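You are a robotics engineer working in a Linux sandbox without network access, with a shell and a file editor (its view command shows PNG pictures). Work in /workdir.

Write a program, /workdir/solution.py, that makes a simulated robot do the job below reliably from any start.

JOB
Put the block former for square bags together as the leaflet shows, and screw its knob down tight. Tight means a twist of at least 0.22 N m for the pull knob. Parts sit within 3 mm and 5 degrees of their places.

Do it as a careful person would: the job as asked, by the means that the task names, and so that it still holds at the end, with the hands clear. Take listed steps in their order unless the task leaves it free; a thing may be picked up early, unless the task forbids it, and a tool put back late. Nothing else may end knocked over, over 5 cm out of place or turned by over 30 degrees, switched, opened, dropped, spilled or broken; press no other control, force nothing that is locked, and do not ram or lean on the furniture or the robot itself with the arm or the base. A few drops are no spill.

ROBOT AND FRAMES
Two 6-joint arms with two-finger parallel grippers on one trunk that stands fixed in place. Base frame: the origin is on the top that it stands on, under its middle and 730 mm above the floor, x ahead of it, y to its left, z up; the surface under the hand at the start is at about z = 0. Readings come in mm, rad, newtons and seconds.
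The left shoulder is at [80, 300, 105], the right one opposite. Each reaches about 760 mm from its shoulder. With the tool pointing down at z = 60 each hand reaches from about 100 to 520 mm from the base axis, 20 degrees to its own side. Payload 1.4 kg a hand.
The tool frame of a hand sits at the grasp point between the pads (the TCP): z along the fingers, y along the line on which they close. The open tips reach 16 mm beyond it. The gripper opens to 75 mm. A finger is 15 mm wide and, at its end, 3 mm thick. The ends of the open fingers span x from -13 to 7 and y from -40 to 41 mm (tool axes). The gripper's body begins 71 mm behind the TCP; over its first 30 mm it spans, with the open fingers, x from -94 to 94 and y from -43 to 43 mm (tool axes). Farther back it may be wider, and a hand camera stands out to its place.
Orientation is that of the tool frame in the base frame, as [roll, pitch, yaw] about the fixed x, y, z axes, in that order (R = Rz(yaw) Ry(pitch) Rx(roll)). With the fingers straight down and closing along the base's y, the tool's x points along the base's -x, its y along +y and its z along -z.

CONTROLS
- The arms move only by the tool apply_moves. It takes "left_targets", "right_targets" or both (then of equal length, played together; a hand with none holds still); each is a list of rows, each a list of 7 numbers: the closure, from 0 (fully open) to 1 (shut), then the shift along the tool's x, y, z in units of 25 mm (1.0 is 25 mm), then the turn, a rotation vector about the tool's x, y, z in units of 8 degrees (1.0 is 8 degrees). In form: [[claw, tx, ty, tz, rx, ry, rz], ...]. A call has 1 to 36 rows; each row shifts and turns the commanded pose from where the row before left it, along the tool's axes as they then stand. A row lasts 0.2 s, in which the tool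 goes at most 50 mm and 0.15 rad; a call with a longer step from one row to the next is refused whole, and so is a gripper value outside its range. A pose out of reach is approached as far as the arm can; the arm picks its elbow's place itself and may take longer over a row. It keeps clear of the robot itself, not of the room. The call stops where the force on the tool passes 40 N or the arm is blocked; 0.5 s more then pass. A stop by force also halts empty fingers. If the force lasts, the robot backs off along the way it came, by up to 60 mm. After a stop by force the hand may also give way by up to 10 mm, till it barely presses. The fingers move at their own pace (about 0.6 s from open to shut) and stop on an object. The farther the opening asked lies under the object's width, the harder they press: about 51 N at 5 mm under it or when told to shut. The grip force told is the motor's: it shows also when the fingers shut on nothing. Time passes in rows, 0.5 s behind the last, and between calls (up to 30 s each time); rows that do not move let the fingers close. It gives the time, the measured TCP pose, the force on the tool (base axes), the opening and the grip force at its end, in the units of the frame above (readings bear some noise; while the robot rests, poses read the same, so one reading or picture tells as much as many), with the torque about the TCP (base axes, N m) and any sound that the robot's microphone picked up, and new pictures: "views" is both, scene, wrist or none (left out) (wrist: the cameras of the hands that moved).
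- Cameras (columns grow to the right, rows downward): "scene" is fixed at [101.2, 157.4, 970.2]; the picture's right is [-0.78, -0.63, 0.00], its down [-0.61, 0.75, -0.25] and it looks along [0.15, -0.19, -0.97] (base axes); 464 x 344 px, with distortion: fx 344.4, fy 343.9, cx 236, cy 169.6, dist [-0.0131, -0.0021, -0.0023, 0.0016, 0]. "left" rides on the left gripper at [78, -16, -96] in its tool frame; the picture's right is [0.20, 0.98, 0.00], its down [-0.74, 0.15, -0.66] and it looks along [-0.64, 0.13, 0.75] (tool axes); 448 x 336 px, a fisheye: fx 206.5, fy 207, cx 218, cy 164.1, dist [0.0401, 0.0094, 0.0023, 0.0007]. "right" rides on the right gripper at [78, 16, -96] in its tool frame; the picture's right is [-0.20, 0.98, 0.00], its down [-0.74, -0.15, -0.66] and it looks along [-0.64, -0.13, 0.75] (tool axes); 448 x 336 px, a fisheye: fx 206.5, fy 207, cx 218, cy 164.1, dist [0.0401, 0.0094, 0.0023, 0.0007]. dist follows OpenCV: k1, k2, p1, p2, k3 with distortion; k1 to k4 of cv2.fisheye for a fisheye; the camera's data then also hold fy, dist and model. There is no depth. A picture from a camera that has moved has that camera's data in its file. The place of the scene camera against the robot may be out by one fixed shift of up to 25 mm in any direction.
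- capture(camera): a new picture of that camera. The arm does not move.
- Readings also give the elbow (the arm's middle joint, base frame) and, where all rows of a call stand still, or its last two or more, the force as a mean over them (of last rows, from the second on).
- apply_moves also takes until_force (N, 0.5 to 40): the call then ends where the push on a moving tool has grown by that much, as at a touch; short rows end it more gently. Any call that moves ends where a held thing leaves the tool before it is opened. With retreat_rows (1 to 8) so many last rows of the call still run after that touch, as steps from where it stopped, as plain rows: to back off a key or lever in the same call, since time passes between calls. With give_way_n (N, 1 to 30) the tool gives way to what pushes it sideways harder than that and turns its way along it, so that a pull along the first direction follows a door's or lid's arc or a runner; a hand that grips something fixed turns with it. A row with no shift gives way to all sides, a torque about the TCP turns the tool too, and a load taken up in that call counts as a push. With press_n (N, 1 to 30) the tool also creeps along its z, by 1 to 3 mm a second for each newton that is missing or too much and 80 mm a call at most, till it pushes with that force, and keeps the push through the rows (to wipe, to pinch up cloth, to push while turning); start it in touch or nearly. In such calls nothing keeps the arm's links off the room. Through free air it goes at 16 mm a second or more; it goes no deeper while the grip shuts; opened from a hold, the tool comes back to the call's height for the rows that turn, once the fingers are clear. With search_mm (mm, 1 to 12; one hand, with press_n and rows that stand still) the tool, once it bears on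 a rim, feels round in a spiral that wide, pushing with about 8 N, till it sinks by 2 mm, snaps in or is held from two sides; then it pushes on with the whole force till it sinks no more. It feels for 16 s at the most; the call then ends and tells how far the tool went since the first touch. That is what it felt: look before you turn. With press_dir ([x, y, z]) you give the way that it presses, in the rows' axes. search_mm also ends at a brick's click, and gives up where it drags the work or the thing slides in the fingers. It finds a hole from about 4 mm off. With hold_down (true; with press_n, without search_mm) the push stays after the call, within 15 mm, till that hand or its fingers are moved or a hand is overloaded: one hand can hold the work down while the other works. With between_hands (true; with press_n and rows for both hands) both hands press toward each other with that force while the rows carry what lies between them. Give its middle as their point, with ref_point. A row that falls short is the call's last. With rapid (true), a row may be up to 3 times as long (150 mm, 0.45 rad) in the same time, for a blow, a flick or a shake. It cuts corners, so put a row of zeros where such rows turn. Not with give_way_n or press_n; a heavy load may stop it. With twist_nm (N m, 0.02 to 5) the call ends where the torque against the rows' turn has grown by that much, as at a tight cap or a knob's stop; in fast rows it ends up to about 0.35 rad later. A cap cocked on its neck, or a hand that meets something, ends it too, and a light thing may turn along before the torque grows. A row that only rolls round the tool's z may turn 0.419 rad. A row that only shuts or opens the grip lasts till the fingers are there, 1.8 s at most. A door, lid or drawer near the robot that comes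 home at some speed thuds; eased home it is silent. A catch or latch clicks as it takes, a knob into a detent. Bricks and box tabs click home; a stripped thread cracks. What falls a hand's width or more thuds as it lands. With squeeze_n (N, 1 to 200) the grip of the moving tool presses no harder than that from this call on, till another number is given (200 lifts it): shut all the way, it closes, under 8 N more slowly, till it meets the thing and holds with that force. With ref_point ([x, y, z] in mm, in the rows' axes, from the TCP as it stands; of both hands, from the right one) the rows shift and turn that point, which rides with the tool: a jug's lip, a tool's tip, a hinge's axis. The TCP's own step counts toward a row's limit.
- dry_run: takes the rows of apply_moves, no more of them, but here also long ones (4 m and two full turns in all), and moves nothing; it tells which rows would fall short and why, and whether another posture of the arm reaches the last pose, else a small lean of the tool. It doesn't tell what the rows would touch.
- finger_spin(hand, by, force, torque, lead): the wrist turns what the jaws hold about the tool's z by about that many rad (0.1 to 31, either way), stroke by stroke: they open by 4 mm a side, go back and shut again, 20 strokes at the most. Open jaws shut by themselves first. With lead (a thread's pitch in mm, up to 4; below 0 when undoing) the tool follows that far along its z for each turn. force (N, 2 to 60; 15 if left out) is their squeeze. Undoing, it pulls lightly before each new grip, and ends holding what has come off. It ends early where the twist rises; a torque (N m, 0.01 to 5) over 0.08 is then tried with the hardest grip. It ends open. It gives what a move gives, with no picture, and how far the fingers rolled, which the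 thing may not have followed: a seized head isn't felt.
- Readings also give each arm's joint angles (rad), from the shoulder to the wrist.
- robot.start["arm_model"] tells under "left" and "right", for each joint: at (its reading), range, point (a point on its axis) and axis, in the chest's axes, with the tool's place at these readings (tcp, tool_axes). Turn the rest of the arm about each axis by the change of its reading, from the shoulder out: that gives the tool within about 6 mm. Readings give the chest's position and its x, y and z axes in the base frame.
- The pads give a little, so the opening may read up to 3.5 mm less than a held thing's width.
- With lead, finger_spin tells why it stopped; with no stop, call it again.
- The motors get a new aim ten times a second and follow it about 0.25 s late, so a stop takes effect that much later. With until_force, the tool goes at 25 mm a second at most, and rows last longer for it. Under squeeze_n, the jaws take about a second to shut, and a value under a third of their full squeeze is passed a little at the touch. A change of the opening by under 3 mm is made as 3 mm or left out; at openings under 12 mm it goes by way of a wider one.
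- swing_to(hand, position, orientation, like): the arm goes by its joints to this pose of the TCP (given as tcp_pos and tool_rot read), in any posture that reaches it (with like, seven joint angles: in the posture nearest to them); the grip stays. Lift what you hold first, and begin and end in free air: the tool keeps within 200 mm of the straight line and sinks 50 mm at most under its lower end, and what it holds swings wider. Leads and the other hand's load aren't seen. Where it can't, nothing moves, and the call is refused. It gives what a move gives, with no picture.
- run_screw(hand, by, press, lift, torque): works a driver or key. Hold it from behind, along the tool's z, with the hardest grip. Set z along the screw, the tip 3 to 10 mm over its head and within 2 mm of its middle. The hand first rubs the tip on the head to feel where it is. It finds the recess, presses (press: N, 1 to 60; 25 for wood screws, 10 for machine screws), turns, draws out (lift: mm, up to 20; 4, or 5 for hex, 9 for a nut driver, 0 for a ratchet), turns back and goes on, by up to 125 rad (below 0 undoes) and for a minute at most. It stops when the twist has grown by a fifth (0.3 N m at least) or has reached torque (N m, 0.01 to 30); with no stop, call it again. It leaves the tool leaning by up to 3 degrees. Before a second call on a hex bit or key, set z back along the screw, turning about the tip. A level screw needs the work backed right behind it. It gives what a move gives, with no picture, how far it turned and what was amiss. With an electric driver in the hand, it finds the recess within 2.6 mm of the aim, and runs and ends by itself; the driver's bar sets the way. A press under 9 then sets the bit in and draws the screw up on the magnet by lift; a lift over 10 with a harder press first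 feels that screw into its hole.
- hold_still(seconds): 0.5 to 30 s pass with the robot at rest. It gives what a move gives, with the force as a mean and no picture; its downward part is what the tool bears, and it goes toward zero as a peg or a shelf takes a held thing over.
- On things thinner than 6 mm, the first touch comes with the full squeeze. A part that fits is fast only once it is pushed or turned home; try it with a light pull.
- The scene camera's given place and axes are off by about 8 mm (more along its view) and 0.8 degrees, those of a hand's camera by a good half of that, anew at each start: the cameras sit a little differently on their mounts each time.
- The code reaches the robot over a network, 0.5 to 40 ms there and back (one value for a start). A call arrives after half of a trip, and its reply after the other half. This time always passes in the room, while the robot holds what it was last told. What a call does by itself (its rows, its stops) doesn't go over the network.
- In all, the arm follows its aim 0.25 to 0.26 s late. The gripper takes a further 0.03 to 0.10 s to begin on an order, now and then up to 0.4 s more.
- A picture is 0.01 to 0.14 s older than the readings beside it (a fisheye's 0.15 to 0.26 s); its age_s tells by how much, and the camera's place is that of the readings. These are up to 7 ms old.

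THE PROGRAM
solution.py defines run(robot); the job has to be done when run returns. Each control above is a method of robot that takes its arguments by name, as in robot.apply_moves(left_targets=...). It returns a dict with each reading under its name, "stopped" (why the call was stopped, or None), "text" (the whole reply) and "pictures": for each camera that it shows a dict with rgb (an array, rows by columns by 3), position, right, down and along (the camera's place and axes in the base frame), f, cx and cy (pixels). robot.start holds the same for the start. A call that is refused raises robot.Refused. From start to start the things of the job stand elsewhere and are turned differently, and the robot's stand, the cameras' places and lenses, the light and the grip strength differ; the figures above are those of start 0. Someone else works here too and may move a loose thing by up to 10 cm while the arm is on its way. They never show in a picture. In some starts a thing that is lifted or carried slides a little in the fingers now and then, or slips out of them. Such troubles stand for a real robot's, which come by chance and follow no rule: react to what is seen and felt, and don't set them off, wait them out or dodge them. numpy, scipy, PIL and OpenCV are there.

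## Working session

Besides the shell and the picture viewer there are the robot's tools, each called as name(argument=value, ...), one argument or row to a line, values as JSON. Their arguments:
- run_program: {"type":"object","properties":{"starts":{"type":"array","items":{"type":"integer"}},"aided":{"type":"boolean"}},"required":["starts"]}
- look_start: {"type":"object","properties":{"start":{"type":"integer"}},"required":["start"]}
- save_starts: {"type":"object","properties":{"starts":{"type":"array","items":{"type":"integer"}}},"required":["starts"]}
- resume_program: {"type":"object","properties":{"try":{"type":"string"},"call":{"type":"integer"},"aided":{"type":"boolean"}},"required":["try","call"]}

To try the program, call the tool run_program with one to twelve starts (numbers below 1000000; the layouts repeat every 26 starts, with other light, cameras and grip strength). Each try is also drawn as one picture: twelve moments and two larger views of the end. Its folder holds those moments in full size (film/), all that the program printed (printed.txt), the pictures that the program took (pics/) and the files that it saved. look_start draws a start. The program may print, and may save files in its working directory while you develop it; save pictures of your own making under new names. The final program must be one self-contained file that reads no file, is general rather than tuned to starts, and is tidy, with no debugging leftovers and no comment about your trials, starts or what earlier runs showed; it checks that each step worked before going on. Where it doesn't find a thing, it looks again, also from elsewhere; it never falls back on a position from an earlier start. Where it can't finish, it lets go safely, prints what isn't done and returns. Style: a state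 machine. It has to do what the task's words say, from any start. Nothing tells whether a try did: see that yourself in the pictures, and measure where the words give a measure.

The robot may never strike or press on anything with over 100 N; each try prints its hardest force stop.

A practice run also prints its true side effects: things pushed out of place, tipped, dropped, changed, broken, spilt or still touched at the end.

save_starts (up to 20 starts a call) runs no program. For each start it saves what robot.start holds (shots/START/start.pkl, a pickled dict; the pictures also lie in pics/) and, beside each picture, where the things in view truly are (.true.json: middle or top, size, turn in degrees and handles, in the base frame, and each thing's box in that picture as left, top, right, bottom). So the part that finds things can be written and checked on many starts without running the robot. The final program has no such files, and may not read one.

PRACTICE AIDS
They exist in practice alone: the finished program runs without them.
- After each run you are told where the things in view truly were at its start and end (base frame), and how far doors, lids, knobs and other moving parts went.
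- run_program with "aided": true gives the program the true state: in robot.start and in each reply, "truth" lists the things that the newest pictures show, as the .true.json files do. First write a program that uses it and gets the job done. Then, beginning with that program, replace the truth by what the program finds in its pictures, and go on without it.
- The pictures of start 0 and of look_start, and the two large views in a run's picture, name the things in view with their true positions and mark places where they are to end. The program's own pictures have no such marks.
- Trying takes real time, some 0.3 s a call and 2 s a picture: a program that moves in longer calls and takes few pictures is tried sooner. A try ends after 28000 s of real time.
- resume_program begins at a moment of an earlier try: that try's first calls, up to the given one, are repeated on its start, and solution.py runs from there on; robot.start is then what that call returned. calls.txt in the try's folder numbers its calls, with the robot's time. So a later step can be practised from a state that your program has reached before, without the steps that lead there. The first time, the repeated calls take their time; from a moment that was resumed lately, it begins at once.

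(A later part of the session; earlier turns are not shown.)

```bash
cd /workdir; cat src/h_room.py src/i_planner.py
```

```text
# ----------------------------------------------------------------------------
# Keeping clear of things, and finding a way between them
# ----------------------------------------------------------------------------
MARGIN = 22.0
JOINT_TRAVEL = np.array([350, 400, 300, 170, 170, 110])
POST = [box((-50, -50, 0), (50, 50, 110)), box((-36, -36, 0), (36, 36, 1000))]
ARM_FOOT_RADIUS = 68.0
WALL = box((-3000, -10, -3000), (3000, 3000, 3000))


def leaflet_planes():
    planes = LEAFLET.planes[0].copy()
    planes[:, 3] -= 12 + 35 * np.abs(planes[:, 0])
    return np.vstack([planes, (0, 0, 1, -LEAFLET_RIDGE[2] - 12)])


class Room:
    """What one arm has to keep clear of: convex bodies, the table, the arms' feet and, if asked, the other arm."""

    def __init__(self, scene, arm, parts=None, extra=(), with_other=True):
        self.scene, self.arm = scene, arm
        parts = [part for part in scene.parts if part.holder is not arm] if parts is None else parts
        bodies = [planes @ inverse(part.where()) for part in parts for planes in part.shape.boxes]
        bodies += POST + [leaflet_planes() @ inverse(scene.leaflet), WALL @ inverse(scene.wall)] + list(extra)
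        self.planes = np.array(bodies, np.float32).transpose(1, 0, 2).reshape(-1, 4)
        self.balls = np.array([(*each.chain.base[:2], z, ARM_FOOT_RADIUS) for each in scene.rig.arms for z in (15, 60, 105)])
        if with_other:
            centres, radii = arm.other.balls(arm.other.joints[None], arm.other.opening)
            self.balls = np.vstack([self.balls, np.c_[centres[0], radii + 8]])

    def gaps(self, centres, radii):
        """The distance of each ball from the nearest body."""
        flat = centres.reshape(-1, 3).astype(np.float32)
        gaps = (self.planes[:, :3] @ flat.T + self.planes[:, 3:]).reshape(6, -1, len(flat)).max(0).min(0)
        gaps = np.minimum(gaps, np.where(self.scene.clutter_at(flat), flat[:, 2] - CLUTTER_HEIGHT, np.inf))
        gaps = np.minimum(gaps, (cdist(self.balls[:, :3], flat) - self.balls[:, 3:]).min(0))
        return gaps.reshape(centres.shape[:-1]) - radii

    def clearance(self, joints, opening, load=None):
        """For each set of joints: the gap to the nearest thing, and the height of the lowest point."""
        result = []
        for batch in np.array_split(joints, len(joints) // 300 + 1):
            centres, radii = self.arm.balls(batch, opening, load)
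            heights = centres[..., 2] - radii
            gaps = np.minimum(self.gaps(centres, radii).min(1), heights[:, radii > 14].min(1))
            result.append(np.stack([gaps, heights.min(1)], 1))
        return np.vstack(result)

    def viewpoints(self, target):
        """The joints at which the hand's camera has a free view of a point, and the camera's places."""
        arm, tools, eyes = self.arm, [], []
        for heading, lean, distance in itertools.product(range(-150, 181, 30), (5, 20, 35), (230, 300)):
            tool = aimed((0, 0, 0), heading * DEG, lean * DEG)
            eyes.append(target - distance * aimed((0, 0, 0), heading * DEG, (lean + 20) * DEG)[:3, 2])
            tools.append(pose(eyes[-1] - carry(tool, arm.mount()[:3, 3])) @ tool)
        joints, eyes = np.nan_to_num(arm.solve(np.array(tools))), np.array(eyes)
        in_sight = self.gaps(np.linspace(eyes, 0.35 * eyes + 0.65 * target, 8), 0).min(0) > 0
        free = (arm.chain.slack(joints) > 0.08) & (self.clearance(joints, arm.opening) > (MARGIN, 110)).all(1)
        return joints[free & in_sight], eyes[free & in_sight]

    def route(self, goal):
        """Postures that lead to the goal, over the parts' tops if that can be done."""
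        arm = self.arm
        nodes = [arm.joints, goal]
        for tool in arm.tool(arm.joints), arm.tool(goal):
            inward = (arm.chain.base - tool[:3, 3]) * (1, 1, 0) / length((arm.chain.base - tool[:3, 3])[:2])
            nodes += [arm.eased(pose(up * UP + back * inward) @ tool) for up in (40, 90, 150, 200) for back in (0, up / 2)]
        nodes += [arm.posture(bearing, radius, height, lean) for bearing in range(-80, 101, 20)
                  for radius, height, lean in ((200, 265, 30), (320, 265, 32), (200, 350, 45), (420, 270, 45))]
        nodes = np.array(nodes[:2] + [node for node in nodes[2:] if arm.chain.slack(node) > 0.03])
        for height, margin in ((STUD_TOP + 12, MARGIN), (50, MARGIN), (20, MARGIN / 2)):
            path = self.shortest_way(nodes, np.array([margin, height]))
            if path:
                return path
        raise Trouble(f'there is no free way for the {arm.side} arm')

    def shortest_way(self, nodes, wanted):
        """The wanted gap and height have to be kept, except close to the two ends, where less is there."""
        arm = self.arm
        ends = self.clearance(nodes[:2], arm.opening, arm.load) - (1.5, 4)
        spots = arm.chain.forward(nodes[:2])[:, :3, 3]

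        def free(joints):
            away = cdist(arm.chain.forward(joints)[:, :3, 3], spots)[..., None]
            needed = np.minimum(wanted, (ends + away * (0.15, 0.45)).min(1))
            return (self.clearance(joints, arm.opening, arm.load) >= needed).all(1)

        nodes = nodes[free(nodes)]
        costs, checked = cdist(nodes * JOINT_TRAVEL, nodes * JOINT_TRAVEL) + 30, set()
        while True:
            distances, previous = dijkstra(costs, indices=0, return_predecessors=True)
            if np.isinf(distances[1]):
                return None
            path = [1]
            while path[0]:
                path.insert(0, previous[path[0]])
            for edge in set(zip(path, path[1:])) - checked:
                if free(np.linspace(*nodes[list(edge)], int(costs[edge] / 14) + 2)).all():
                    checked.add(edge)
                else:
                    costs[edge] = costs[edge[::-1]] = np.inf
            if checked.issuperset(zip(path, path[1:])):
                return list(nodes[path[1:]])
# ----------------------------------------------------------------------------
# Choosing grasps, the place to build, and places to set a part down in between
# ----------------------------------------------------------------------------
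Grasp = collections.namedtuple('Grasp', 'tool width opening cost for_seat')
Move = collections.namedtuple('Move', 'part arm grasp seat spot')
RELAY_COST, BUILDING_GAP = 10.0, 42.0
LIFT, NEAR, HOVER = 15.0, 38.0, 75.0
FORMER = Shape([prism(rectangle(-HALF_LENGTH, HALF_LENGTH, -HALF_WIDTH, HALF_WIDTH), 0, STUD_TOP)])


def low_tips(lean, cant):
    """The height of the grasp point at which the open fingers' tips just clear the table."""
    return 2.0 + 16.4 * np.cos(lean * DEG) + 5.8 * abs(np.sin(lean * DEG)) + 33 * abs(np.sin(cant * DEG))


# A way to hold a part, in its own frame: where, the fingers' heading, lean and cant (degrees), the
# width between the pads, how awkward it is, and whether the part can be put into its seat so
Hold = collections.namedtuple('Hold', 'spot heading lean cant width cost for_seat', defaults=[False])


def steep_holds(spot, heading, width, leans):
    """Holds from the side, with the camera over or under the fingers; they also reach a part that lies."""
    return [Hold(spot, heading + 180 * (side < 0), side * lean, 0, width, 3 + lean / 15)
            for lean in leans for side in (1, -1)]


def block_holds(kind):
    shape, holds = SHAPES[kind], []
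    faces = {'core': [(0, 0, -14)], 'filler': [(0, -2, -11), (180, 2, 4)], 'gusset': [(0, 2.5, -8), (180, 5, 8)]}[kind]
    for heading, x, shallow in faces:
        holds += [Hold((x, 0, 87), heading, lean, 0, 2 * HALF_WIDTH, abs(lean - 27) / 15, 20 < lean < 50)
                  for lean in (-15, 0, 12, 24, 29, 35, 45)]
        holds += steep_holds((shallow, 0, 87), heading, 2 * HALF_WIDTH, (55, 64, 72))
        holds += steep_holds((shallow, 0, 50), heading, 2 * HALF_WIDTH, (70, 90))
        y = (-21 if kind == 'gusset' else 0) * np.sign(90 - heading)
        holds += steep_holds((0, y, 84), 90 - heading, shape.high[0] - shape.low[0], (35, 45, 55, 64, 72))
        holds += steep_holds((0, y, 50), 90 - heading, shape.high[0] - shape.low[0], (70, 90))
    return holds


def holds_for(kind):
    if kind == 'sole':
        return [Hold((0, 0, 80), heading, lean, 0, 12.0, abs(lean - 20) / 20, True) for heading in (0, 90)
                for lean in (-15, 0, 12, 25, 37, 50)] + steep_holds((0, -8, 75), 90, 12.0, (62, 70, 100))
    if kind == 'cover':
        return [Hold((x, 0, low_tips(lean, cant)), 0, lean, cant, 2 * HALF_WIDTH,
                     abs(lean - 18) / 12 + abs(x) / 20 + abs(cant), lean > 5 and x == cant == 0)
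                for lean, x, cant in itertools.product((-15, 0, 10, 16, 22, 29, 36), (0, -40, 40), (0, -6, 6))]
    if kind == 'knob':
        holds = [Hold((0, 0, 25), 15, lean, 0, 37.0, abs(lean - 18) / 12, 10 < lean < 35) for lean in (-20, 0, 14, 22, 30, 38)]
        return (holds + steep_holds((-4.8, -1.3, 27), 15, 37.0, (35, 48, 75, 90))
                + steep_holds((-5.8, -1.55, 16.5), 15, 37.0, (122, 135, 148)))
    return block_holds(kind)


@functools.lru_cache(maxsize=None)
def grasps_for(kind):
    """Each hold with wide and with narrow jaws; those that the part's symmetry repeats are left out."""
    return [Grasp(aimed(hold.spot, hold.heading * DEG, hold.lean * DEG) @ turn(x=hold.cant * DEG), hold.width,
                  min(hold.width + spare, FULL_OPENING), hold.cost + extra, hold.for_seat)
            for hold in holds_for(kind) for spare, extra in ((26, 0), (13, 3))]


def grasp_costs(room, kind, frames, grasps, rise=LIFT):
    """How awkward it is to hold a part (inf: it cannot be done): by pose, turn of symmetry and grasp."""
    arm = room.arm
    frames = np.reshape(frames, (-1, 1, 4, 4)) @ alike(kind)
    tools = frames[:, :, None] @ np.array([grasp.tool for grasp in grasps])
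    openings, downward = np.array([grasp.opening for grasp in grasps]), tools[..., 2, 2] < -0.2
    slack, gaps = np.zeros(downward.shape), np.zeros(downward.shape)
    slack[downward] = np.minimum(arm.slack(tools[downward]), arm.slack(shift(z=rise) @ tools[downward]))
    for opening in set(openings):
        able = (slack > 0.04) & (openings == opening)
        if able.any():
            visited = [shift(z=rise) @ tools[able]] + [tools[able] @ shift(z=-back) for back in (0, NEAR, HOVER)]
            gap, lowest = room.clearance(np.nan_to_num(arm.solve(np.concatenate(visited))), opening).T
            gaps[able] = (gap * (lowest > 0)).reshape(len(visited), -1).min(0)
    awkward = 25 * np.maximum(0.2 - slack, 0) + 0.5 * np.maximum(12 - gaps, 0)
    return np.where(gaps > 2.5, [grasp.cost for grasp in grasps] + awkward, np.inf)


class Planner:
    def __init__(self, scene):
        self.scene, self.arms = scene, scene.rig.arms
        self.site, self.shunned = None, collections.Counter()

    def shun(self, move, cost):
        self.shunned[move.part, move.arm, move.grasp.tool.tobytes()] += cost

    def rooms(self, without=None, empty=False, built=False):
        """The room of each arm, with or without the loose parts and the finished former."""
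        parts = [part for part in self.scene.parts if part is not without and not part.holder and not empty]
        extra = [FORMER.boxes[0] @ inverse(self.site)] if built else []
        return [Room(self.scene, arm, parts, extra, with_other=False) for arm in self.arms]

    def pick_costs(self, part, rooms=None):
        """The cost of taking a part where it stands: by arm and grasp."""
        grasps = grasps_for(part.kind)
        return np.array([grasp_costs(room, part.kind, part.frame, grasps)[0].min(0)
                         + [self.shunned[part, room.arm, grasp.tool.tobytes()] for grasp in grasps]
                         for room in rooms or self.rooms(part)])

    @staticmethod
    def seat_costs(name, sites, rooms):
        """The cost of bringing a part into its seat: by site, arm and grasp."""
        seat, sites = SEATS[name], np.reshape(sites, (-1, 4, 4))
        grasps = grasps_for(seat.kind)
        usable = np.array([index for index, grasp in enumerate(grasps) if grasp.for_seat][::2])
        costs = np.full((len(sites), 2, len(grasps)), np.inf)
        for side, room in enumerate(rooms):
            found = grasp_costs(room, seat.kind, sites @ seat.place, [grasps[index] for index in usable], seat.slide + 12)
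            costs[:, side, usable] = costs[:, side, usable + 1] = found.min(1)
        return costs

    @staticmethod
    def pairing(picks, seats):
        """The ways to share out parts among seats, and the cost of each way by site."""
        ways = list(itertools.permutations(range(len(picks)), len(seats)))
        totals = [sum(np.minimum((picks[index] + seat).min((1, 2)), seat.min((1, 2)) + RELAY_COST)
                      for index, seat in zip(way, seats)) for way in ways]
        return ways, np.array(totals)

    @staticmethod
    def site_gaps(sites, part):
        """How far a part stays from the former at each site."""
        outline = carry(part.frame, part.shape.points[::6])
        return np.array([footprint_gap(FORMER, site, outline).min() for site in sites])

    def choose_site(self):
        """Where to build: both hands can work there, and few parts have to be set down on the way."""
        sites = np.array([upright(x, y, yaw * DEG) for x in range(150, 380, 25) for y in range(-100, 101, 25)
                          for yaw in range(45, 136, 15)
                          if all(230 < length((x, y, 0) - arm.chain.base) < 430 for arm in self.arms)])
        rooms = self.rooms(empty=True)
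        outlines = FORMER.skeleton @ sites[:, :3, :3].transpose(0, 2, 1) + sites[:, None, :3, 3]
        gaps = rooms[0].gaps(outlines + 50 * UP, 0).min(1)
        sites, totals = sites[gaps > 45], 0.1 * np.maximum(110 - gaps[gaps > 45], 0)
        for kind in SHAPES:
            parts = self.scene.loose(kind)
            seats = [self.seat_costs(name, sites, rooms) for name in self.scene.free_seats(kind)]
            picks = [self.pick_costs(part, rooms) for part in parts]
            totals += self.pairing(picks, seats[:len(parts)])[1].min(0) if parts else 0
            totals += sum(RELAY_COST * np.maximum(seat.min((1, 2)) - 1.5, 0) for seat in seats)
            for part in parts if kind != 'sole' else ():
                gaps = self.site_gaps(sites, part)
                totals += RELAY_COST * (gaps < BUILDING_GAP + 6) + 0.05 * np.maximum(80 - gaps, 0)
        if not np.isfinite(totals).any():
            raise Trouble('there is no room to build the former')
        self.site = sites[totals.argmin()]

    def in_the_way(self):
        """Loose parts that stand too near the site, or that the finished former would shut in."""
        rooms = self.rooms(empty=True, built=True)
        gaps = [(part, self.site_gaps([self.site], part)[0]) for part in self.scene.loose() if part.kind != 'sole']
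        return [part for part, gap in gaps
                if gap < BUILDING_GAP or gap < 160 and np.isinf(self.pick_costs(part, rooms).min())]

    def free_spots(self, part, room, way=0):
        """Poses on the bare table, away from the site and from other things; way 0 is standing."""
        poses, spacing = resting_poses(part.kind, 30)[way], 70 if way else 40
        spots = np.array([(x, y, 0.0) for x in range(110, 520, spacing) for y in range(-460, 461, spacing)])
        size = np.linalg.norm(carry(poses[0], part.shape.skeleton)[:, :2], axis=1).max()
        gaps = np.minimum(room.gaps(spots + 8 * UP, size), footprint_gap(FORMER, self.site, spots) - size - BUILDING_GAP + 15)
        around = spots[:, None] + np.array(at_height(circle(size + 10, 8), 0))
        spots = spots[(gaps > 28) & ~self.scene.clutter_at(around).any(1)]
        return np.array([pose(spot) @ each for spot in spots for each in poses]).reshape(-1, 4, 4)

    def costs_at(self, part, frames, rooms, costs):
        """The best (arm, grasp) choices, and what each costs in all if it also holds the part in each pose."""
        grasps = grasps_for(part.kind)
        choices = [(side, index) for side in (0, 1) for index in np.argsort(costs[side])[:8] if np.isfinite(costs[side, index])]
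        return choices, np.array([grasp_costs(rooms[side], part.kind, frames, [grasps[index]]).min((1, 2))
                                  + costs[side, index] for side, index in choices])

    def relay(self, part, picks, onward, way=0):
        """A move to a free spot from which the part can be taken onward, or at least toward the middle."""
        rooms = self.rooms(part, built=True)
        frames = self.free_spots(part, rooms[0], way)
        if not (len(frames) and np.isfinite(picks).any() and np.isfinite(onward).any()):
            return None
        (choices, first), (_, second) = [self.costs_at(part, frames, rooms, costs) for costs in (picks, onward)]
        travel = cdist(frames[:, :2, 3], [part.frame[:2, 3], self.site[:2, 3]]) @ (1 / 300, 1 / 100)
        totals = first + np.minimum(second.min(0), onward.min() + 3 * RELAY_COST) + travel
        choice, spot = np.unravel_index(totals.argmin(), totals.shape)
        side, index = choices[choice]
        move = Move(part, self.arms[side], grasps_for(part.kind)[index], None, frames[spot])
        return move if np.isfinite(totals.min()) else None

    def stand_up(self, part, picks, seats):
        """A move that stands a part up; a fallen one may first have to be laid down more handily."""
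        if is_standing(part.kind, part.frame):
            return self.relay(part, picks, seats)
        rooms, grasps = self.rooms(part, built=True), grasps_for(part.kind)
        standing = self.free_spots(part, rooms[0])[::7]
        raising = np.array([grasp_costs(room, part.kind, standing, grasps).min((0, 1), initial=np.inf) for room in rooms])
        way = min((way for way, down in enumerate(UNDERSIDES[part.kind]) if abs(down[2]) < 0.9), default=0,
                  key=lambda way: (alike(part.kind)[:, :3, :3] @ UNDERSIDES[part.kind][way] @ part.frame[2, :3]).min())
        lying = self.free_spots(part, rooms[0], way)[::5]
        taking = np.array([grasp_costs(room, part.kind, lying, grasps).min((0, 1), initial=np.inf) for room in rooms])
        direct = (picks + raising).min() < (taking + raising).min() + 1.5 * RELAY_COST
        return ((not direct and self.relay(part, picks, taking + raising, way))
                or self.relay(part, np.where(np.isfinite(raising), picks, np.inf), seats))

    def put_away(self, part, arm, grasp):
        """A move that sets a held part down on a free spot nearby, standing if that can be done."""
        room = self.rooms(built=True)[self.arms.index(arm)]
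        grasp = grasp._replace(tool=inverse(part.frame))
        for way in range(len(UNDERSIDES[part.kind])):
            frames = self.free_spots(part, room, way)
            costs = grasp_costs(room, part.kind, frames, [grasp]).min((1, 2))
            if np.isfinite(costs).any():
                travel = cdist(frames[:, :2, 3], [part.middle()[:2], self.site[:2, 3]]).sum(1) / 100
                return Move(part, arm, grasp, None, frames[(costs + travel).argmin()])
        raise Trouble(f'there is no place to set the {part.kind} down')

    def refit(self, name):
        """A move that takes a seated part and puts it home again."""
        part = self.scene.seated[name]
        rooms = self.rooms(part)
        costs = self.pick_costs(part, rooms) + self.seat_costs(name, self.site, rooms)[0]
        side, index = np.unravel_index(costs.argmin(), costs.shape)
        return Move(part, self.arms[side], grasps_for(part.kind)[index], name, None) if np.isfinite(costs.min()) else None

    def move_aside(self, part):
        seats = [self.seat_costs(name, self.site, self.rooms(empty=True))[0] for name in self.scene.free_seats(part.kind)]
        return self.stand_up(part, self.pick_costs(part), np.min(seats, 0)) if seats else None

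    def next_move(self, kind):
        """The best move toward seating a part of this kind."""
        for part in self.in_the_way():
            move = self.move_aside(part)
            if move:
                return move
        parts, names = self.scene.loose(kind), self.scene.free_seats(kind)
        picks = [self.pick_costs(part) for part in parts]
        seats = [self.seat_costs(name, self.site, self.rooms(parts[0] if kind == 'sole' else None)) for name in names]
        ways, totals = self.pairing(picks, seats[:len(parts)])
        pairs = [(picks[index] + seat[0], parts[index], picks[index], seat[0], name)
                 for index, seat, name in zip(ways[totals.argmin()], seats, names)]
        for costs, part, pick, seat, name in sorted(pairs, key=lambda pair: pair[0].min()):
            if costs.min() < seat.min() + 1.5 * RELAY_COST:
                side, index = np.unravel_index(costs.argmin(), costs.shape)
                return Move(part, self.arms[side], grasps_for(kind)[index], name, None)
            move = self.stand_up(part, pick, seat)
            if move:
                return move
        for neighbour in sorted(self.scene.loose(), key=lambda other: length(other.middle() - parts[0].middle()))[1:3]:
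            move = length(neighbour.middle() - parts[0].middle()) < 170 and self.move_aside(neighbour)
            if move:
                return move
        raise Trouble(f'the {kind} cannot be taken')
```

```bash
cd /workdir; cat src/f_arm.py src/e_belief.py; cat devhooks.py; cat tmp/rp.py
```

```text
# ----------------------------------------------------------------------------
# An arm: where it truly is, what room it takes, and how it is moved
# ----------------------------------------------------------------------------
class Trouble(Exception):
    """A step did not work out."""


class Stopped(Trouble):
    """The robot ended a move early."""


def spread_of(mm, degrees):
    return np.r_[np.broadcast_to(mm, 3), np.broadcast_to(degrees, 3) * DEG]


STAND, OFFSET, SAG, DRIFT, MOUNT = (slice(6 * index, 6 * index + 6) for index in range(5))
ARM_DOUBT = np.r_[spread_of(4.0, 0.8), np.full(6, 1.4 * DEG), np.array([0, 0.1, 0.3, 1.2, 2.0, 0]) * DEG,
                  spread_of(0.7, 0.22), spread_of((2.6, 2.8, 4.8), 0.4)]
# Per joint, in rad: how far the command has to lead it either way, the least move that it makes
# cleanly, and the error that is not worth a move; then by how many rows it trails the shoulder
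FRICTION_LEAD = np.array([[-5, -13, -20, -14, -12, -9], [5, 11, 7, 10, 12, 9]]) * 1e-3
RUN_UP = np.array([14, 14, 25, 25, 20, 20]) * 1e-3
JOINT_TOLERANCE = np.array([1.0, 1.5, 1.5, 1.5, 1.5, 5.0]) * 1e-3
SLOWNESS = np.array([0, 0, 0, 0.5, 0.4, 0.4])
STIFFNESS = np.array([80, 80, 80, 20, 20, 20])


@functools.lru_cache(maxsize=None)
def hand_balls(side, opening):
    """Balls (x, y, z, radius) that cover the hand, fingers first."""
    balls = []
    for sign, z in itertools.product((1, -1), (14, 7, 0, -10, -22, -36, -54)):
        radius = np.interp(-z, (-14, 14, 56), (2.0, 3.6, 12.5))
        front, back = 7 - radius, np.interp(-z, (-16, 33, 56), (-6, -41, -60)) + radius
        for x in np.linspace(back, front, 3 if z > -15 else 4):
            balls.append((x, sign * (opening / 2 + radius), z, radius))
    balls += [(x, y, -80, 17) for x in (-82, -56, -30, -4) for y in (-38, -13, 13, 38)]
    toward = -16 if side == 'left' else 16
    balls += [(-44, 0, -112, 36), (10, 0, -112, 16), (35, toward / 3, -112, 15), (58, toward / 2, -112, 16),
              (85, toward, -105, 25)]
    return np.array(balls, float)


class Arm:
    def __init__(self, rig, side):
        start = rig.robot.start
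        self.rig, self.side = rig, side
        self.inward = -1 if side == 'left' else 1
        self.chain = Chain(start['arm_model'][side], np.array(start['chest position']))
        self.read(start)
        self.command, self.in_step = self.told_tool, False
        self.cast = colour_cast(start['pictures'][side]['rgb'])
        self.told_mount = inverse(self.told_tool) @ Picture(start['pictures'][side], self.cast).told_pose
        self.errors = np.zeros(len(ARM_DOUBT))
        self.looked_from = self.joints
        self.leads = collections.defaultdict(FRICTION_LEAD.copy)
        self.closure, self.load = 0.0, None
        rig.belief.enrol(self, ARM_DOUBT)

    def read(self, reply):
        turned_by = Rotation.from_euler('xyz', reply[self.side + '_tool_rot']).as_matrix()
        self.told_tool = pose(reply[self.side + '_tcp_pos'], turned_by)
        self.joints = self.chain.solve(self.told_tool)
        self.opening, self.twist = reply[self.side + '_opening'], reply[self.side + '_moment'][2]
        self.told_joints = list(reply[self.side + '_joint angles'])

    def correct(self, step):
        self.errors += step

    # Where it truly is
    def stand(self):
        return pose(self.chain.base) @ nudge(self.errors[STAND]) @ pose(-self.chain.base)

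    def bend(self, joints):
        return self.errors[OFFSET] + self.errors[SAG] * self.chain.gravity(joints)

    def tool(self, joints=None):
        joints = self.joints if joints is None else joints
        return self.stand() @ self.chain.forward(joints + self.bend(joints)) @ nudge(self.errors[DRIFT])

    def mount(self):
        return self.told_mount @ nudge(self.errors[MOUNT])

    def solve(self, tools):
        """The joint readings at which the tool truly stands in these poses."""
        true = self.chain.solve(inverse(self.stand()) @ tools @ inverse(nudge(self.errors[DRIFT])))
        return true - self.bend(true - self.bend(true))

    def slack(self, tools):
        return self.chain.slack(self.solve(tools))

    def eased(self, tool):
        """Joints for a pose, leaning it outward as little as the joints' ranges call for."""
        outward = tool[:3, 3] - self.chain.base
        axis = np.cross(outward, UP) / length(outward[:2])
        joints = self.solve(np.array([spun(tool, tool[:3, 3], lean * DEG, axis) for lean in range(0, 62, 2)]))
        return joints[np.minimum(self.chain.slack(joints), 0.06).argmax()]

    def posture(self, bearing, radius, height, lean, roll=0.0):
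        """Joints for a pose given round the arm's base; bearing and roll count toward the other arm."""
        heading = self.inward * bearing * DEG
        spot = self.chain.base + (radius * np.cos(heading), radius * np.sin(heading), height)
        return self.solve(aimed(spot, heading + self.inward * roll * DEG, lean * DEG))

    def balls(self, joints, opening, load=None):
        """Centres and radii of balls that cover hand, load, wrist and forearm, for a batch of joints."""
        (_, elbow, hinge, wrist), swung, axes = self.chain.frames(joints + self.bend(joints))
        hand = hand_balls(self.side, round(opening))
        if load is not None:
            points = carry(load.frame, load.shape.points[::len(load.shape.points) // 70])
            hand = np.vstack([hand, np.c_[points, np.ones(len(points))]])
        centres = wrist[:, None] + (hand[:, :3] + self.chain.reach) @ axes.transpose(0, 2, 1)
        links = [wrist, wrist + 58 * swung[..., 0]] + [hinge + share * (elbow - hinge) for share in (0, .25, .5, .75, 1)]
        centres = np.concatenate([centres, np.stack(links, 1)], 1)
        return carry(self.stand(), centres), np.r_[hand[:, 3], np.full(len(links), 46.0)]

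    # How it is moved
    @property
    def lead(self):
        return self.leads[self.load and self.load.kind]

    def lead_for(self, way):
        return np.where(way > 0, self.lead[1], self.lead[0])

    def waypoints(self, start, end, pace):
        """A straight line in joint space, cut into rows."""
        marks = self.chain.forward(np.linspace(start, end, 9))
        steps = np.array([step_between(a, b) for a, b in zip(marks, marks[1:])])
        count = 8 * max(np.linalg.norm(steps[:, :3], axis=1).max() / pace,
                        np.linalg.norm(steps[:, 3:], axis=1).max() / min(0.12, pace / 200))
        return list(np.linspace(start, end, max(1, int(np.ceil(count))) + 1)[1:])

    def row(self, step=np.zeros(6)):
        return [float(value) for value in np.r_[self.closure, step[:3] / 25, step[3:] / (8 * DEG)]]

    def send(self, rows, **options):
        for first in range(0, len(rows), 36):
            reply = self.rig.call('apply_moves', **{self.side + '_targets': rows[first:first + 36]}, **options)
            if reply['stopped'] or 'out of reach' in reply['text']:
                self.command, self.in_step = self.told_tool, False
                raise Stopped(f"the {self.side} arm stopped: {reply['stopped'] or 'out of reach'}")
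        return reply

    def follow(self, path, pace=30.0, **options):
        """Take the command through these joint angles, with the slow wrist joints a little ahead."""
        marks = [self.chain.solve(self.command)]
        for joints in path + path[-1:]:
            marks += self.waypoints(marks[-1], joints, pace)
        ahead = marks[1:] + SLOWNESS * np.clip(np.diff(marks, axis=0), -0.03, 0.03)
        low, high = self.chain.limits.T
        rows = []
        for tool in self.chain.forward(np.clip(ahead, low + 0.01, high - 0.01)):
            rows.append(self.row(step_between(self.command, tool)))
            self.command = tool
        return self.send(rows, **options)

    def glide(self, goal, way, learning, pace, run_up=None):
        """Command each joint as far beyond its goal as friction held it back before; way 0 leaves it at rest."""
        resting = (self.chain.solve(self.command) + self.joints + self.lead.mean(0)) / 2
        path = [] if run_up is None else [goal - run_up + self.lead_for(-way)] * 2 + [goal - run_up + self.lead_for(way)]
        self.follow([np.where(way == 0, resting, joints) for joints in path + [goal + self.lead_for(way)]], pace)
        self.lead[(way > 0).astype(int), np.arange(6)] += np.clip(goal - self.joints, -learning, learning) * (way != 0)
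        np.clip(self.lead, FRICTION_LEAD - 0.03, FRICTION_LEAD + 0.03, out=self.lead)

    def miss(self, goal, point):
        """How far, in mm, a point of the tool is from its goal; height and turn count for less."""
        tool = self.tool()
        off = carry(tool, point) - carry(goal, point)
        return max(length(off[:2]), abs(off[2]) / 2, length(step_between(tool, goal)[3:]) / DEG / 1.5)

    def settle(self, goal, tolerance, point):
        """Come down to a pose exactly: joints stick, so each try repeats the same short run from above."""
        joints = self.solve(goal)
        if self.chain.slack(joints) < 0.005:
            raise Trouble(f'a pose is out of reach for the {self.side} arm')
        run_up = 4 * (joints - self.solve(shift(z=2.5) @ goal))
        way = np.where(run_up < 0, -1, 1)
        for attempt in range(9):
            if self.miss(goal, point) < tolerance * (1 + attempt / 8):
                return
            wrong = np.abs(joints - self.joints) > JOINT_TOLERANCE
            wrong[1:4] = True
            self.glide(joints, way * wrong, 0.02, 6.0, way * np.maximum(np.abs(run_up), RUN_UP))

    def creep(self, poses, point=np.zeros(3), give=np.inf, learning=0.004, pace=6.0):
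        """Go through poses one by one; False if something held the hand back by more than it may give."""
        course = carry(poses[-1], point) - carry(self.tool(), point)
        before = self.joints
        for goal in poses:
            joints = self.eased(goal)
            step, error = joints - before, joints - self.joints
            way = np.where(np.abs(step) > 0.005, np.sign(step), np.sign(error) * (np.abs(error) > 0.005))
            self.glide(joints, way, learning, pace)
            before = joints
            if (carry(goal, point) - carry(self.tool(), point)) @ course > give * length(course):
                return False
        return True

    def sweep(self, poses, push=0.0, **options):
        """Go through closely spaced poses in one run, pushing straight down with so many newtons."""
        joints = self.solve(np.array(poses))
        if not (self.chain.slack(joints) > 0).all():
            raise Trouble(f'a pose is out of reach for the {self.side} arm')
        heights = self.chain.forward(joints[-1] + 1e-3 * np.eye(7, 6))[:, 2, 3]
        way = np.clip(np.gradient(joints, axis=0) / 0.004, -1, 1)
        friction = self.lead.mean(0) + way * (self.lead[1] - self.lead[0]) / 2
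        self.follow(list(joints + friction - push * (heights[:6] - heights[6]) / STIFFNESS)[1:], 24.0, **options)

    def relax(self):
        """Stop pushing against whatever the hand has met."""
        self.follow([self.joints + self.lead.mean(0)])

    def set_opening(self, opening, **options):
        self.closure = 1 - opening / FULL_OPENING
        self.send([self.row()] * 2, **options)

    def picture(self):
        return self.send([self.row()], views='wrist')['pictures'][self.side]

    def get_in_step(self):
        """After a stop the command is only roughly known; in free air, set it anew."""
        if not self.in_step:
            angles = Rotation.from_matrix(self.told_tool[:3, :3]).as_euler('xyz')
            self.command, self.in_step = self.told_tool, True
            self.rig.call('swing_to', hand=self.side, position=self.command[:3, 3].tolist(),
                          orientation=angles.tolist(), like=self.told_joints)


class Rig:
    def __init__(self, robot):
        self.robot, self.belief = robot, Belief()
        self.arms = [Arm(self, side) for side in ('left', 'right')]
        self.arms[0].other, self.arms[1].other = self.arms[::-1]

    def call(self, control, **arguments):
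        try:
            reply = getattr(self.robot, control)(**arguments)
        except self.robot.Refused as refusal:
            raise Trouble(f'{control} was refused: {refusal}') from refusal
        for arm in self.arms:
            arm.read(reply)
        return reply
# ----------------------------------------------------------------------------
# One Kalman filter over the arms' calibration errors and the parts' poses
# ----------------------------------------------------------------------------
class Belief:
    """Holds the covariance; each owner keeps its own values and takes corrections."""

    def __init__(self):
        self.spread = np.zeros((0, 0))
        self.owners = []

    def enrol(self, owner, sigma):
        owner.slot = np.arange(len(self.spread), len(self.spread) + len(sigma))
        self.spread = np.pad(self.spread, (0, len(sigma)))
        self.owners.append(owner)
        self.fade(owner.slot, 0, sigma)

    def fade(self, slot, keep, sigma):
        """Keep only a share of what is known of some values, and add this much doubt."""
        self.spread[slot] *= keep
        self.spread[:, slot] *= keep
        self.spread[slot, slot] += np.square(sigma)

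    def tie(self, slot, other, slopes, sigma):
        """From now on some values follow others, within this much play."""
        self.spread[slot] = slopes @ self.spread[other]
        self.spread[:, slot] = self.spread[:, other] @ slopes.T
        self.spread[np.ix_(slot, slot)] += sigma @ sigma.T

    def foresee(self, slopes):
        return slopes @ self.spread @ slopes.T

    def update(self, slopes, information, pull):
        """Take in a measured pose, given by its information matrix and its pull on the foreseen one."""
        gain = self.spread @ slopes.T @ np.linalg.inv(np.eye(6) + information @ self.foresee(slopes))
        step = gain @ pull
        self.spread -= gain @ information @ slopes @ self.spread
        self.spread = (self.spread + self.spread.T) / 2
        for owner in self.owners:
            owner.correct(step[owner.slot])
import os,builtins
_T0=time.time();_LAY=pickle.load(open('/workdir/tmp/layouts.pkl','rb'))
DEV=dict(n=0,truth=None,t=0,calls=0,save=True,verbose=True)
def say(*a):
    with open('log.txt','a') as f:builtins.print('[%d t%.0f]'%(DEV['calls'],DEV['t']),*a,file=f)
def print(*a):say('>>',*a)
_call=Rig.call
def call(self,control,**k):
    r=_call(self,control,**k);DEV['calls']+=1;DEV['t']=r['t'];DEV['last']=r
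    if r.get('pictures') and r.get('truth') is not None:DEV['truth']=r['truth']
    if 'out of reach' in r['text']:say('REACH',[l for l in r['text'].split('\n') if 'reach' in l])
    if r['stopped'] or r.get('sound') or r.get('sounds') or 'heard' in r['text'] or 'sound' in r['text']:say('REPLY',control,r['stopped'],[l for l in r['text'].split('\n') if 'heard' in l])
    return r
Rig.call=call
_follow=Scene.follow;_locate=Sight.locate
def locate(self,*a,**k):
    m=_locate(self,*a,**k);DEV['m']=m;return m
Sight.locate=locate
def follow(self,sight,part,cs):
    DEV['m']=None;res=_follow(self,sight,part,cs);m=DEV['m']
    if m is not None and (part.holder or part.seat or m.range<260):DEV.setdefault('log',[]).append('%s%s%s s%.2f c%.2f u%.0f'%(part.kind[:3],'*' if part.holder else '=' if part.seat else '','' if part.sight is sight else ' FAIL',m.support,m.colour,m.surprise))
    return res
Scene.follow=follow
_admit=Scene.admit
def admit(self,sight,kind,m,cs):
    b=list(self.parts);_admit(self,sight,kind,m,cs);p=self.parts[-1]
    if p.match is m:DEV.setdefault('log',[]).append('%s %s%s up%s s%.2f c%.2f r%.0f'%('RE' if p in b else 'NEW',kind[:3],p.middle().round().astype(int).tolist(),p.frame[2,:3].round(1).tolist(),m.support,m.colour,m.range))
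Scene.admit=admit
_forget=Scene.forget
def forget(self,part):say('  FORGET',part.kind,part.middle().round(),part.seat);_forget(self,part)
Scene.forget=forget
_ff=Scene.find_former
def find_former(self,s,cs):
    b=self.seated['sole'].frame;_ff(self,s,cs);say('  FIND_FORMER',self.former_in(s),step_between(b,self.seated['sole'].frame)*[1,1,1,57,57,57])
Scene.find_former=find_former
_look=Scene.look;_pic=Arm.picture
def picture(self):
    p=_pic(self);DEV['pic']=p;return p
Arm.picture=picture
def draw(scene,s,rgb):
    im=cv2.resize(np.ascontiguousarray(rgb[...,::-1]),None,fx=2,fy=2,interpolation=cv2.INTER_CUBIC)
    im=np.clip(im*min(2.5,140/max(np.median(im),1)),0,255).astype(np.uint8)
    for p in scene.parts:
        v=EdgeView(s,p.shape,s.frame_of(p),scene.bodies(s,p)+[s.own_hand()])
        for x in v.pixels:cv2.circle(im,tuple(int(round((c*2+.5)*4)) for c in x),4,(0,255,0) if p.sight is s else (0,0,255),-1,cv2.LINE_AA,2)
    return im
def look(self,arm,search=False):
    DEV['log']=[];s=_look(self,arm,search);DEV['n']+=1
    if DEV['save']:cv2.imwrite('dbg_%03d.jpg'%DEV['n'],draw(self,s,DEV['pic']['rgb']),[cv2.IMWRITE_JPEG_QUALITY,85])
    extra=''
    if DEV.get('dump',True):pickle.dump(dict(pic=DEV['pic'],cast=arm.cast,opening=arm.opening,mount=arm.mount(),camera=s.camera(),parts=[(p.kind,s.frame_of(p),p.holder is arm,p.seat,p.sight is s) for p in self.parts],truth=DEV['truth']),open('look_%03d.pkl'%DEV['n'],'wb'))
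    if arm.load is not None and DEV['truth'] and JOB.move.seat not in(None,'sole') and SEATS[JOB.move.seat].anchor in self.seated:
        an=self.seated[SEATS[JOB.move.seat].anchor]
        def tr(p):
            c=[t for t in DEV['truth'] if NM.get(t['name'])==p.kind]
            return min(c,key=lambda t:length(p.middle()-t['centre'])) if c else None
        a,b=tr(an),tr(arm.load)
        if a and b and length((arm.load.middle()-an.middle())[:2])<130:
            Rm=an.frame[:3,:3].T;dy=a['yaw']*DEG-yaw_of(an.frame);Rt=Rm@rotation((0,0,-wrap(dy,SYMMETRY[an.kind])))
            extra='est %s yaw %.1f | true %s yaw %.0f tilt %s'%((Rm@(arm.load.middle()-an.middle())).round(1),wrap(yaw_of(arm.load.where())-yaw_of(an.frame),np.pi)/DEG,(Rt@(np.array(b['centre'])-a['centre'])).round(1),(b['yaw']-a['yaw']+90)%180-90,b['tilt'])
    if DEV['verbose']:say('look',DEV['n'],arm.side[0],', '.join(DEV['log']),extra)
    return s
Scene.look=look
_settle=Arm.settle
def settle(self,goal,tol,point):
    DEV['gl']=[];DEV['point']=point;_settle(self,goal,tol,point)
    if DEV['verbose']:say('  settle miss %.1f'%self.miss(goal,point),' '.join('%g,%g,%g'%tuple(g) for g in DEV['gl']))
Arm.settle=settle
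_creep=Arm.creep;_glide=Arm.glide
def glide(self,goal,*a,**k):
    _glide(self,goal,*a,**k);p=DEV.get('point',np.zeros(3));DEV.setdefault('gl',[]).append((carry(self.tool(),p)-carry(self.tool(goal),p)).round(1).tolist())
Arm.glide=glide
def creep(self,poses,point=np.zeros(3),*a,**k):
    DEV['gl']=[];DEV['point']=point;r=_creep(self,poses,point,*a,**k)
    if DEV['verbose']:say('  creep',r,len(poses),' '.join('%g,%g,%g'%tuple(g) for g in DEV['gl']))
    return r
Arm.creep=creep
_send=Arm.send;JL=[]
def send(self,rows,**k):
    b=self.joints;r=_send(self,rows,**k);JL.append(dict(side=self.side,before=b,after=self.joints,cmd=self.chain.solve(self.command),rows=len(rows),load=self.load and self.load.kind,tau=self.chain.gravity(self.joints),call=DEV['calls'],force=r[self.side+'_force'],moment=r[self.side+'_moment']));return r
Arm.send=send

import types
_mod=types.ModuleType('devjob');sys.modules['devjob']=_mod
for _k,_v in list(globals().items()):
    if isinstance(_v,type) and _k in('Job','Rig','Arm','Chain','Belief','Scene','Part','Planner','Shape','Grasp','Move','Seat','Match','EdgeView','Picture','Sight'):
        _v.__module__='devjob';setattr(_mod,_k,_v)
class _P(pickle.Pickler):
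    def persistent_id(self,o):
        if o is DEV.get('robot'):return 'robot'
        if isinstance(o,Sight):return 'none'
        if isinstance(o,Picture):return 'overview'
        if isinstance(o,Shape):
            for k,v in SHAPES.items():
                if v is o:return 'shape:'+k
class _U(pickle.Unpickler):
    def persistent_load(self,i):
        if i.startswith('shape:'):return SHAPES[i[6:]]
        if i=='overview':return Picture(DEV['overview'],colour_cast(DEV['overview']['rgb']))
        return DEV['robot'] if i=='robot' else None
def load_job(name,call,robot=None):
    DEV['robot']=robot or object();f=sorted(glob.glob('/workdir/runs/%s/job_%03d_*.pkl'%(name,call)))[-1]
    DEV['overview']=pickle.load(open('/workdir/runs/%s/overview.pkl'%name,'rb'))
    job,state,n=_U(open(f,'rb')).load();DEV['calls']=call;DEV['n']=n
    return job,getattr(job,state)
_step=Job.step
def step(self,state):
    DEV['steps']=DEV.get('steps',0)+1
    if state.__name__!='survey':_P(open('job_%03d_%03d_%s.pkl'%(DEV['calls'],DEV['steps'],state.__name__),'wb')).dump((self,state.__name__,DEV['n']))
    if DEV['verbose']:say('STATE',state.__name__)
    nxt=_step(self,state);n=state.__name__
    if n=='insert' and self.arm.load:say('  inserted',self.part.kind,'left %.1f'%self.height_left(),'misses',self.misses)
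    if n in('release','inspect','tighten') and self.scene.seated:say('  MISFIT',' '.join('%s%s'%(k[:1]+SEATS[k].kind[:3],self.scene.misfit(k).round(1).tolist()) for k in self.scene.seated if k!='sole'),'| TRUE',rel(DEV['truth'] or []))
    if n in('wind','tighten'):say('  wound %.0f twist %.2f'%(self.wound/DEG,self.twist))
    return nxt
exec(open('/workdir/tmp/ends.py').read().split("if __name__")[0])
Job.step=step
def begin(robot):
    global JOB
    DEV['robot']=robot
    if robot.start['t']>0.5:
        name,call=open('/workdir/tmp/resume.txt').read().split()[:2];JOB,state=load_job(name,int(call),robot)
    else:
        JOB=Job(robot);state=JOB.survey;DEV['overview']=robot.start['pictures']['scene']
    pickle.dump(DEV['overview'],open('overview.pkl','wb'))
    return JOB,state
def run(robot):
    job,state=begin(robot)
    try:job.run(state)
    except Exception:
        import traceback;say('CRASH',traceback.format_exc());raise
    finally:pickle.dump(JL,open('joints.pkl','wb'))
    say('real %.0f s cpu %.0f'%(time.time()-_T0,time.process_time()))
exec(open('/workdir/devload.py').read());exec(open('/workdir/devhooks.py').read());print=builtins.print
def say(*a):print(*a)
def sight_of(job,run,n,side):
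    d=pickle.load(open('/workdir/runs/%s/look_%03d.pkl'%(run,n),'rb'));arm=[a for a in job.rig.arms if a.side[0]==side][0]
    arm.told_tool=Picture(d['pic'],arm.cast).told_pose@inverse(arm.told_mount);arm.joints=arm.chain.solve(arm.told_tool);arm.opening=d['opening']
    return Sight(arm,d['pic']),d
```

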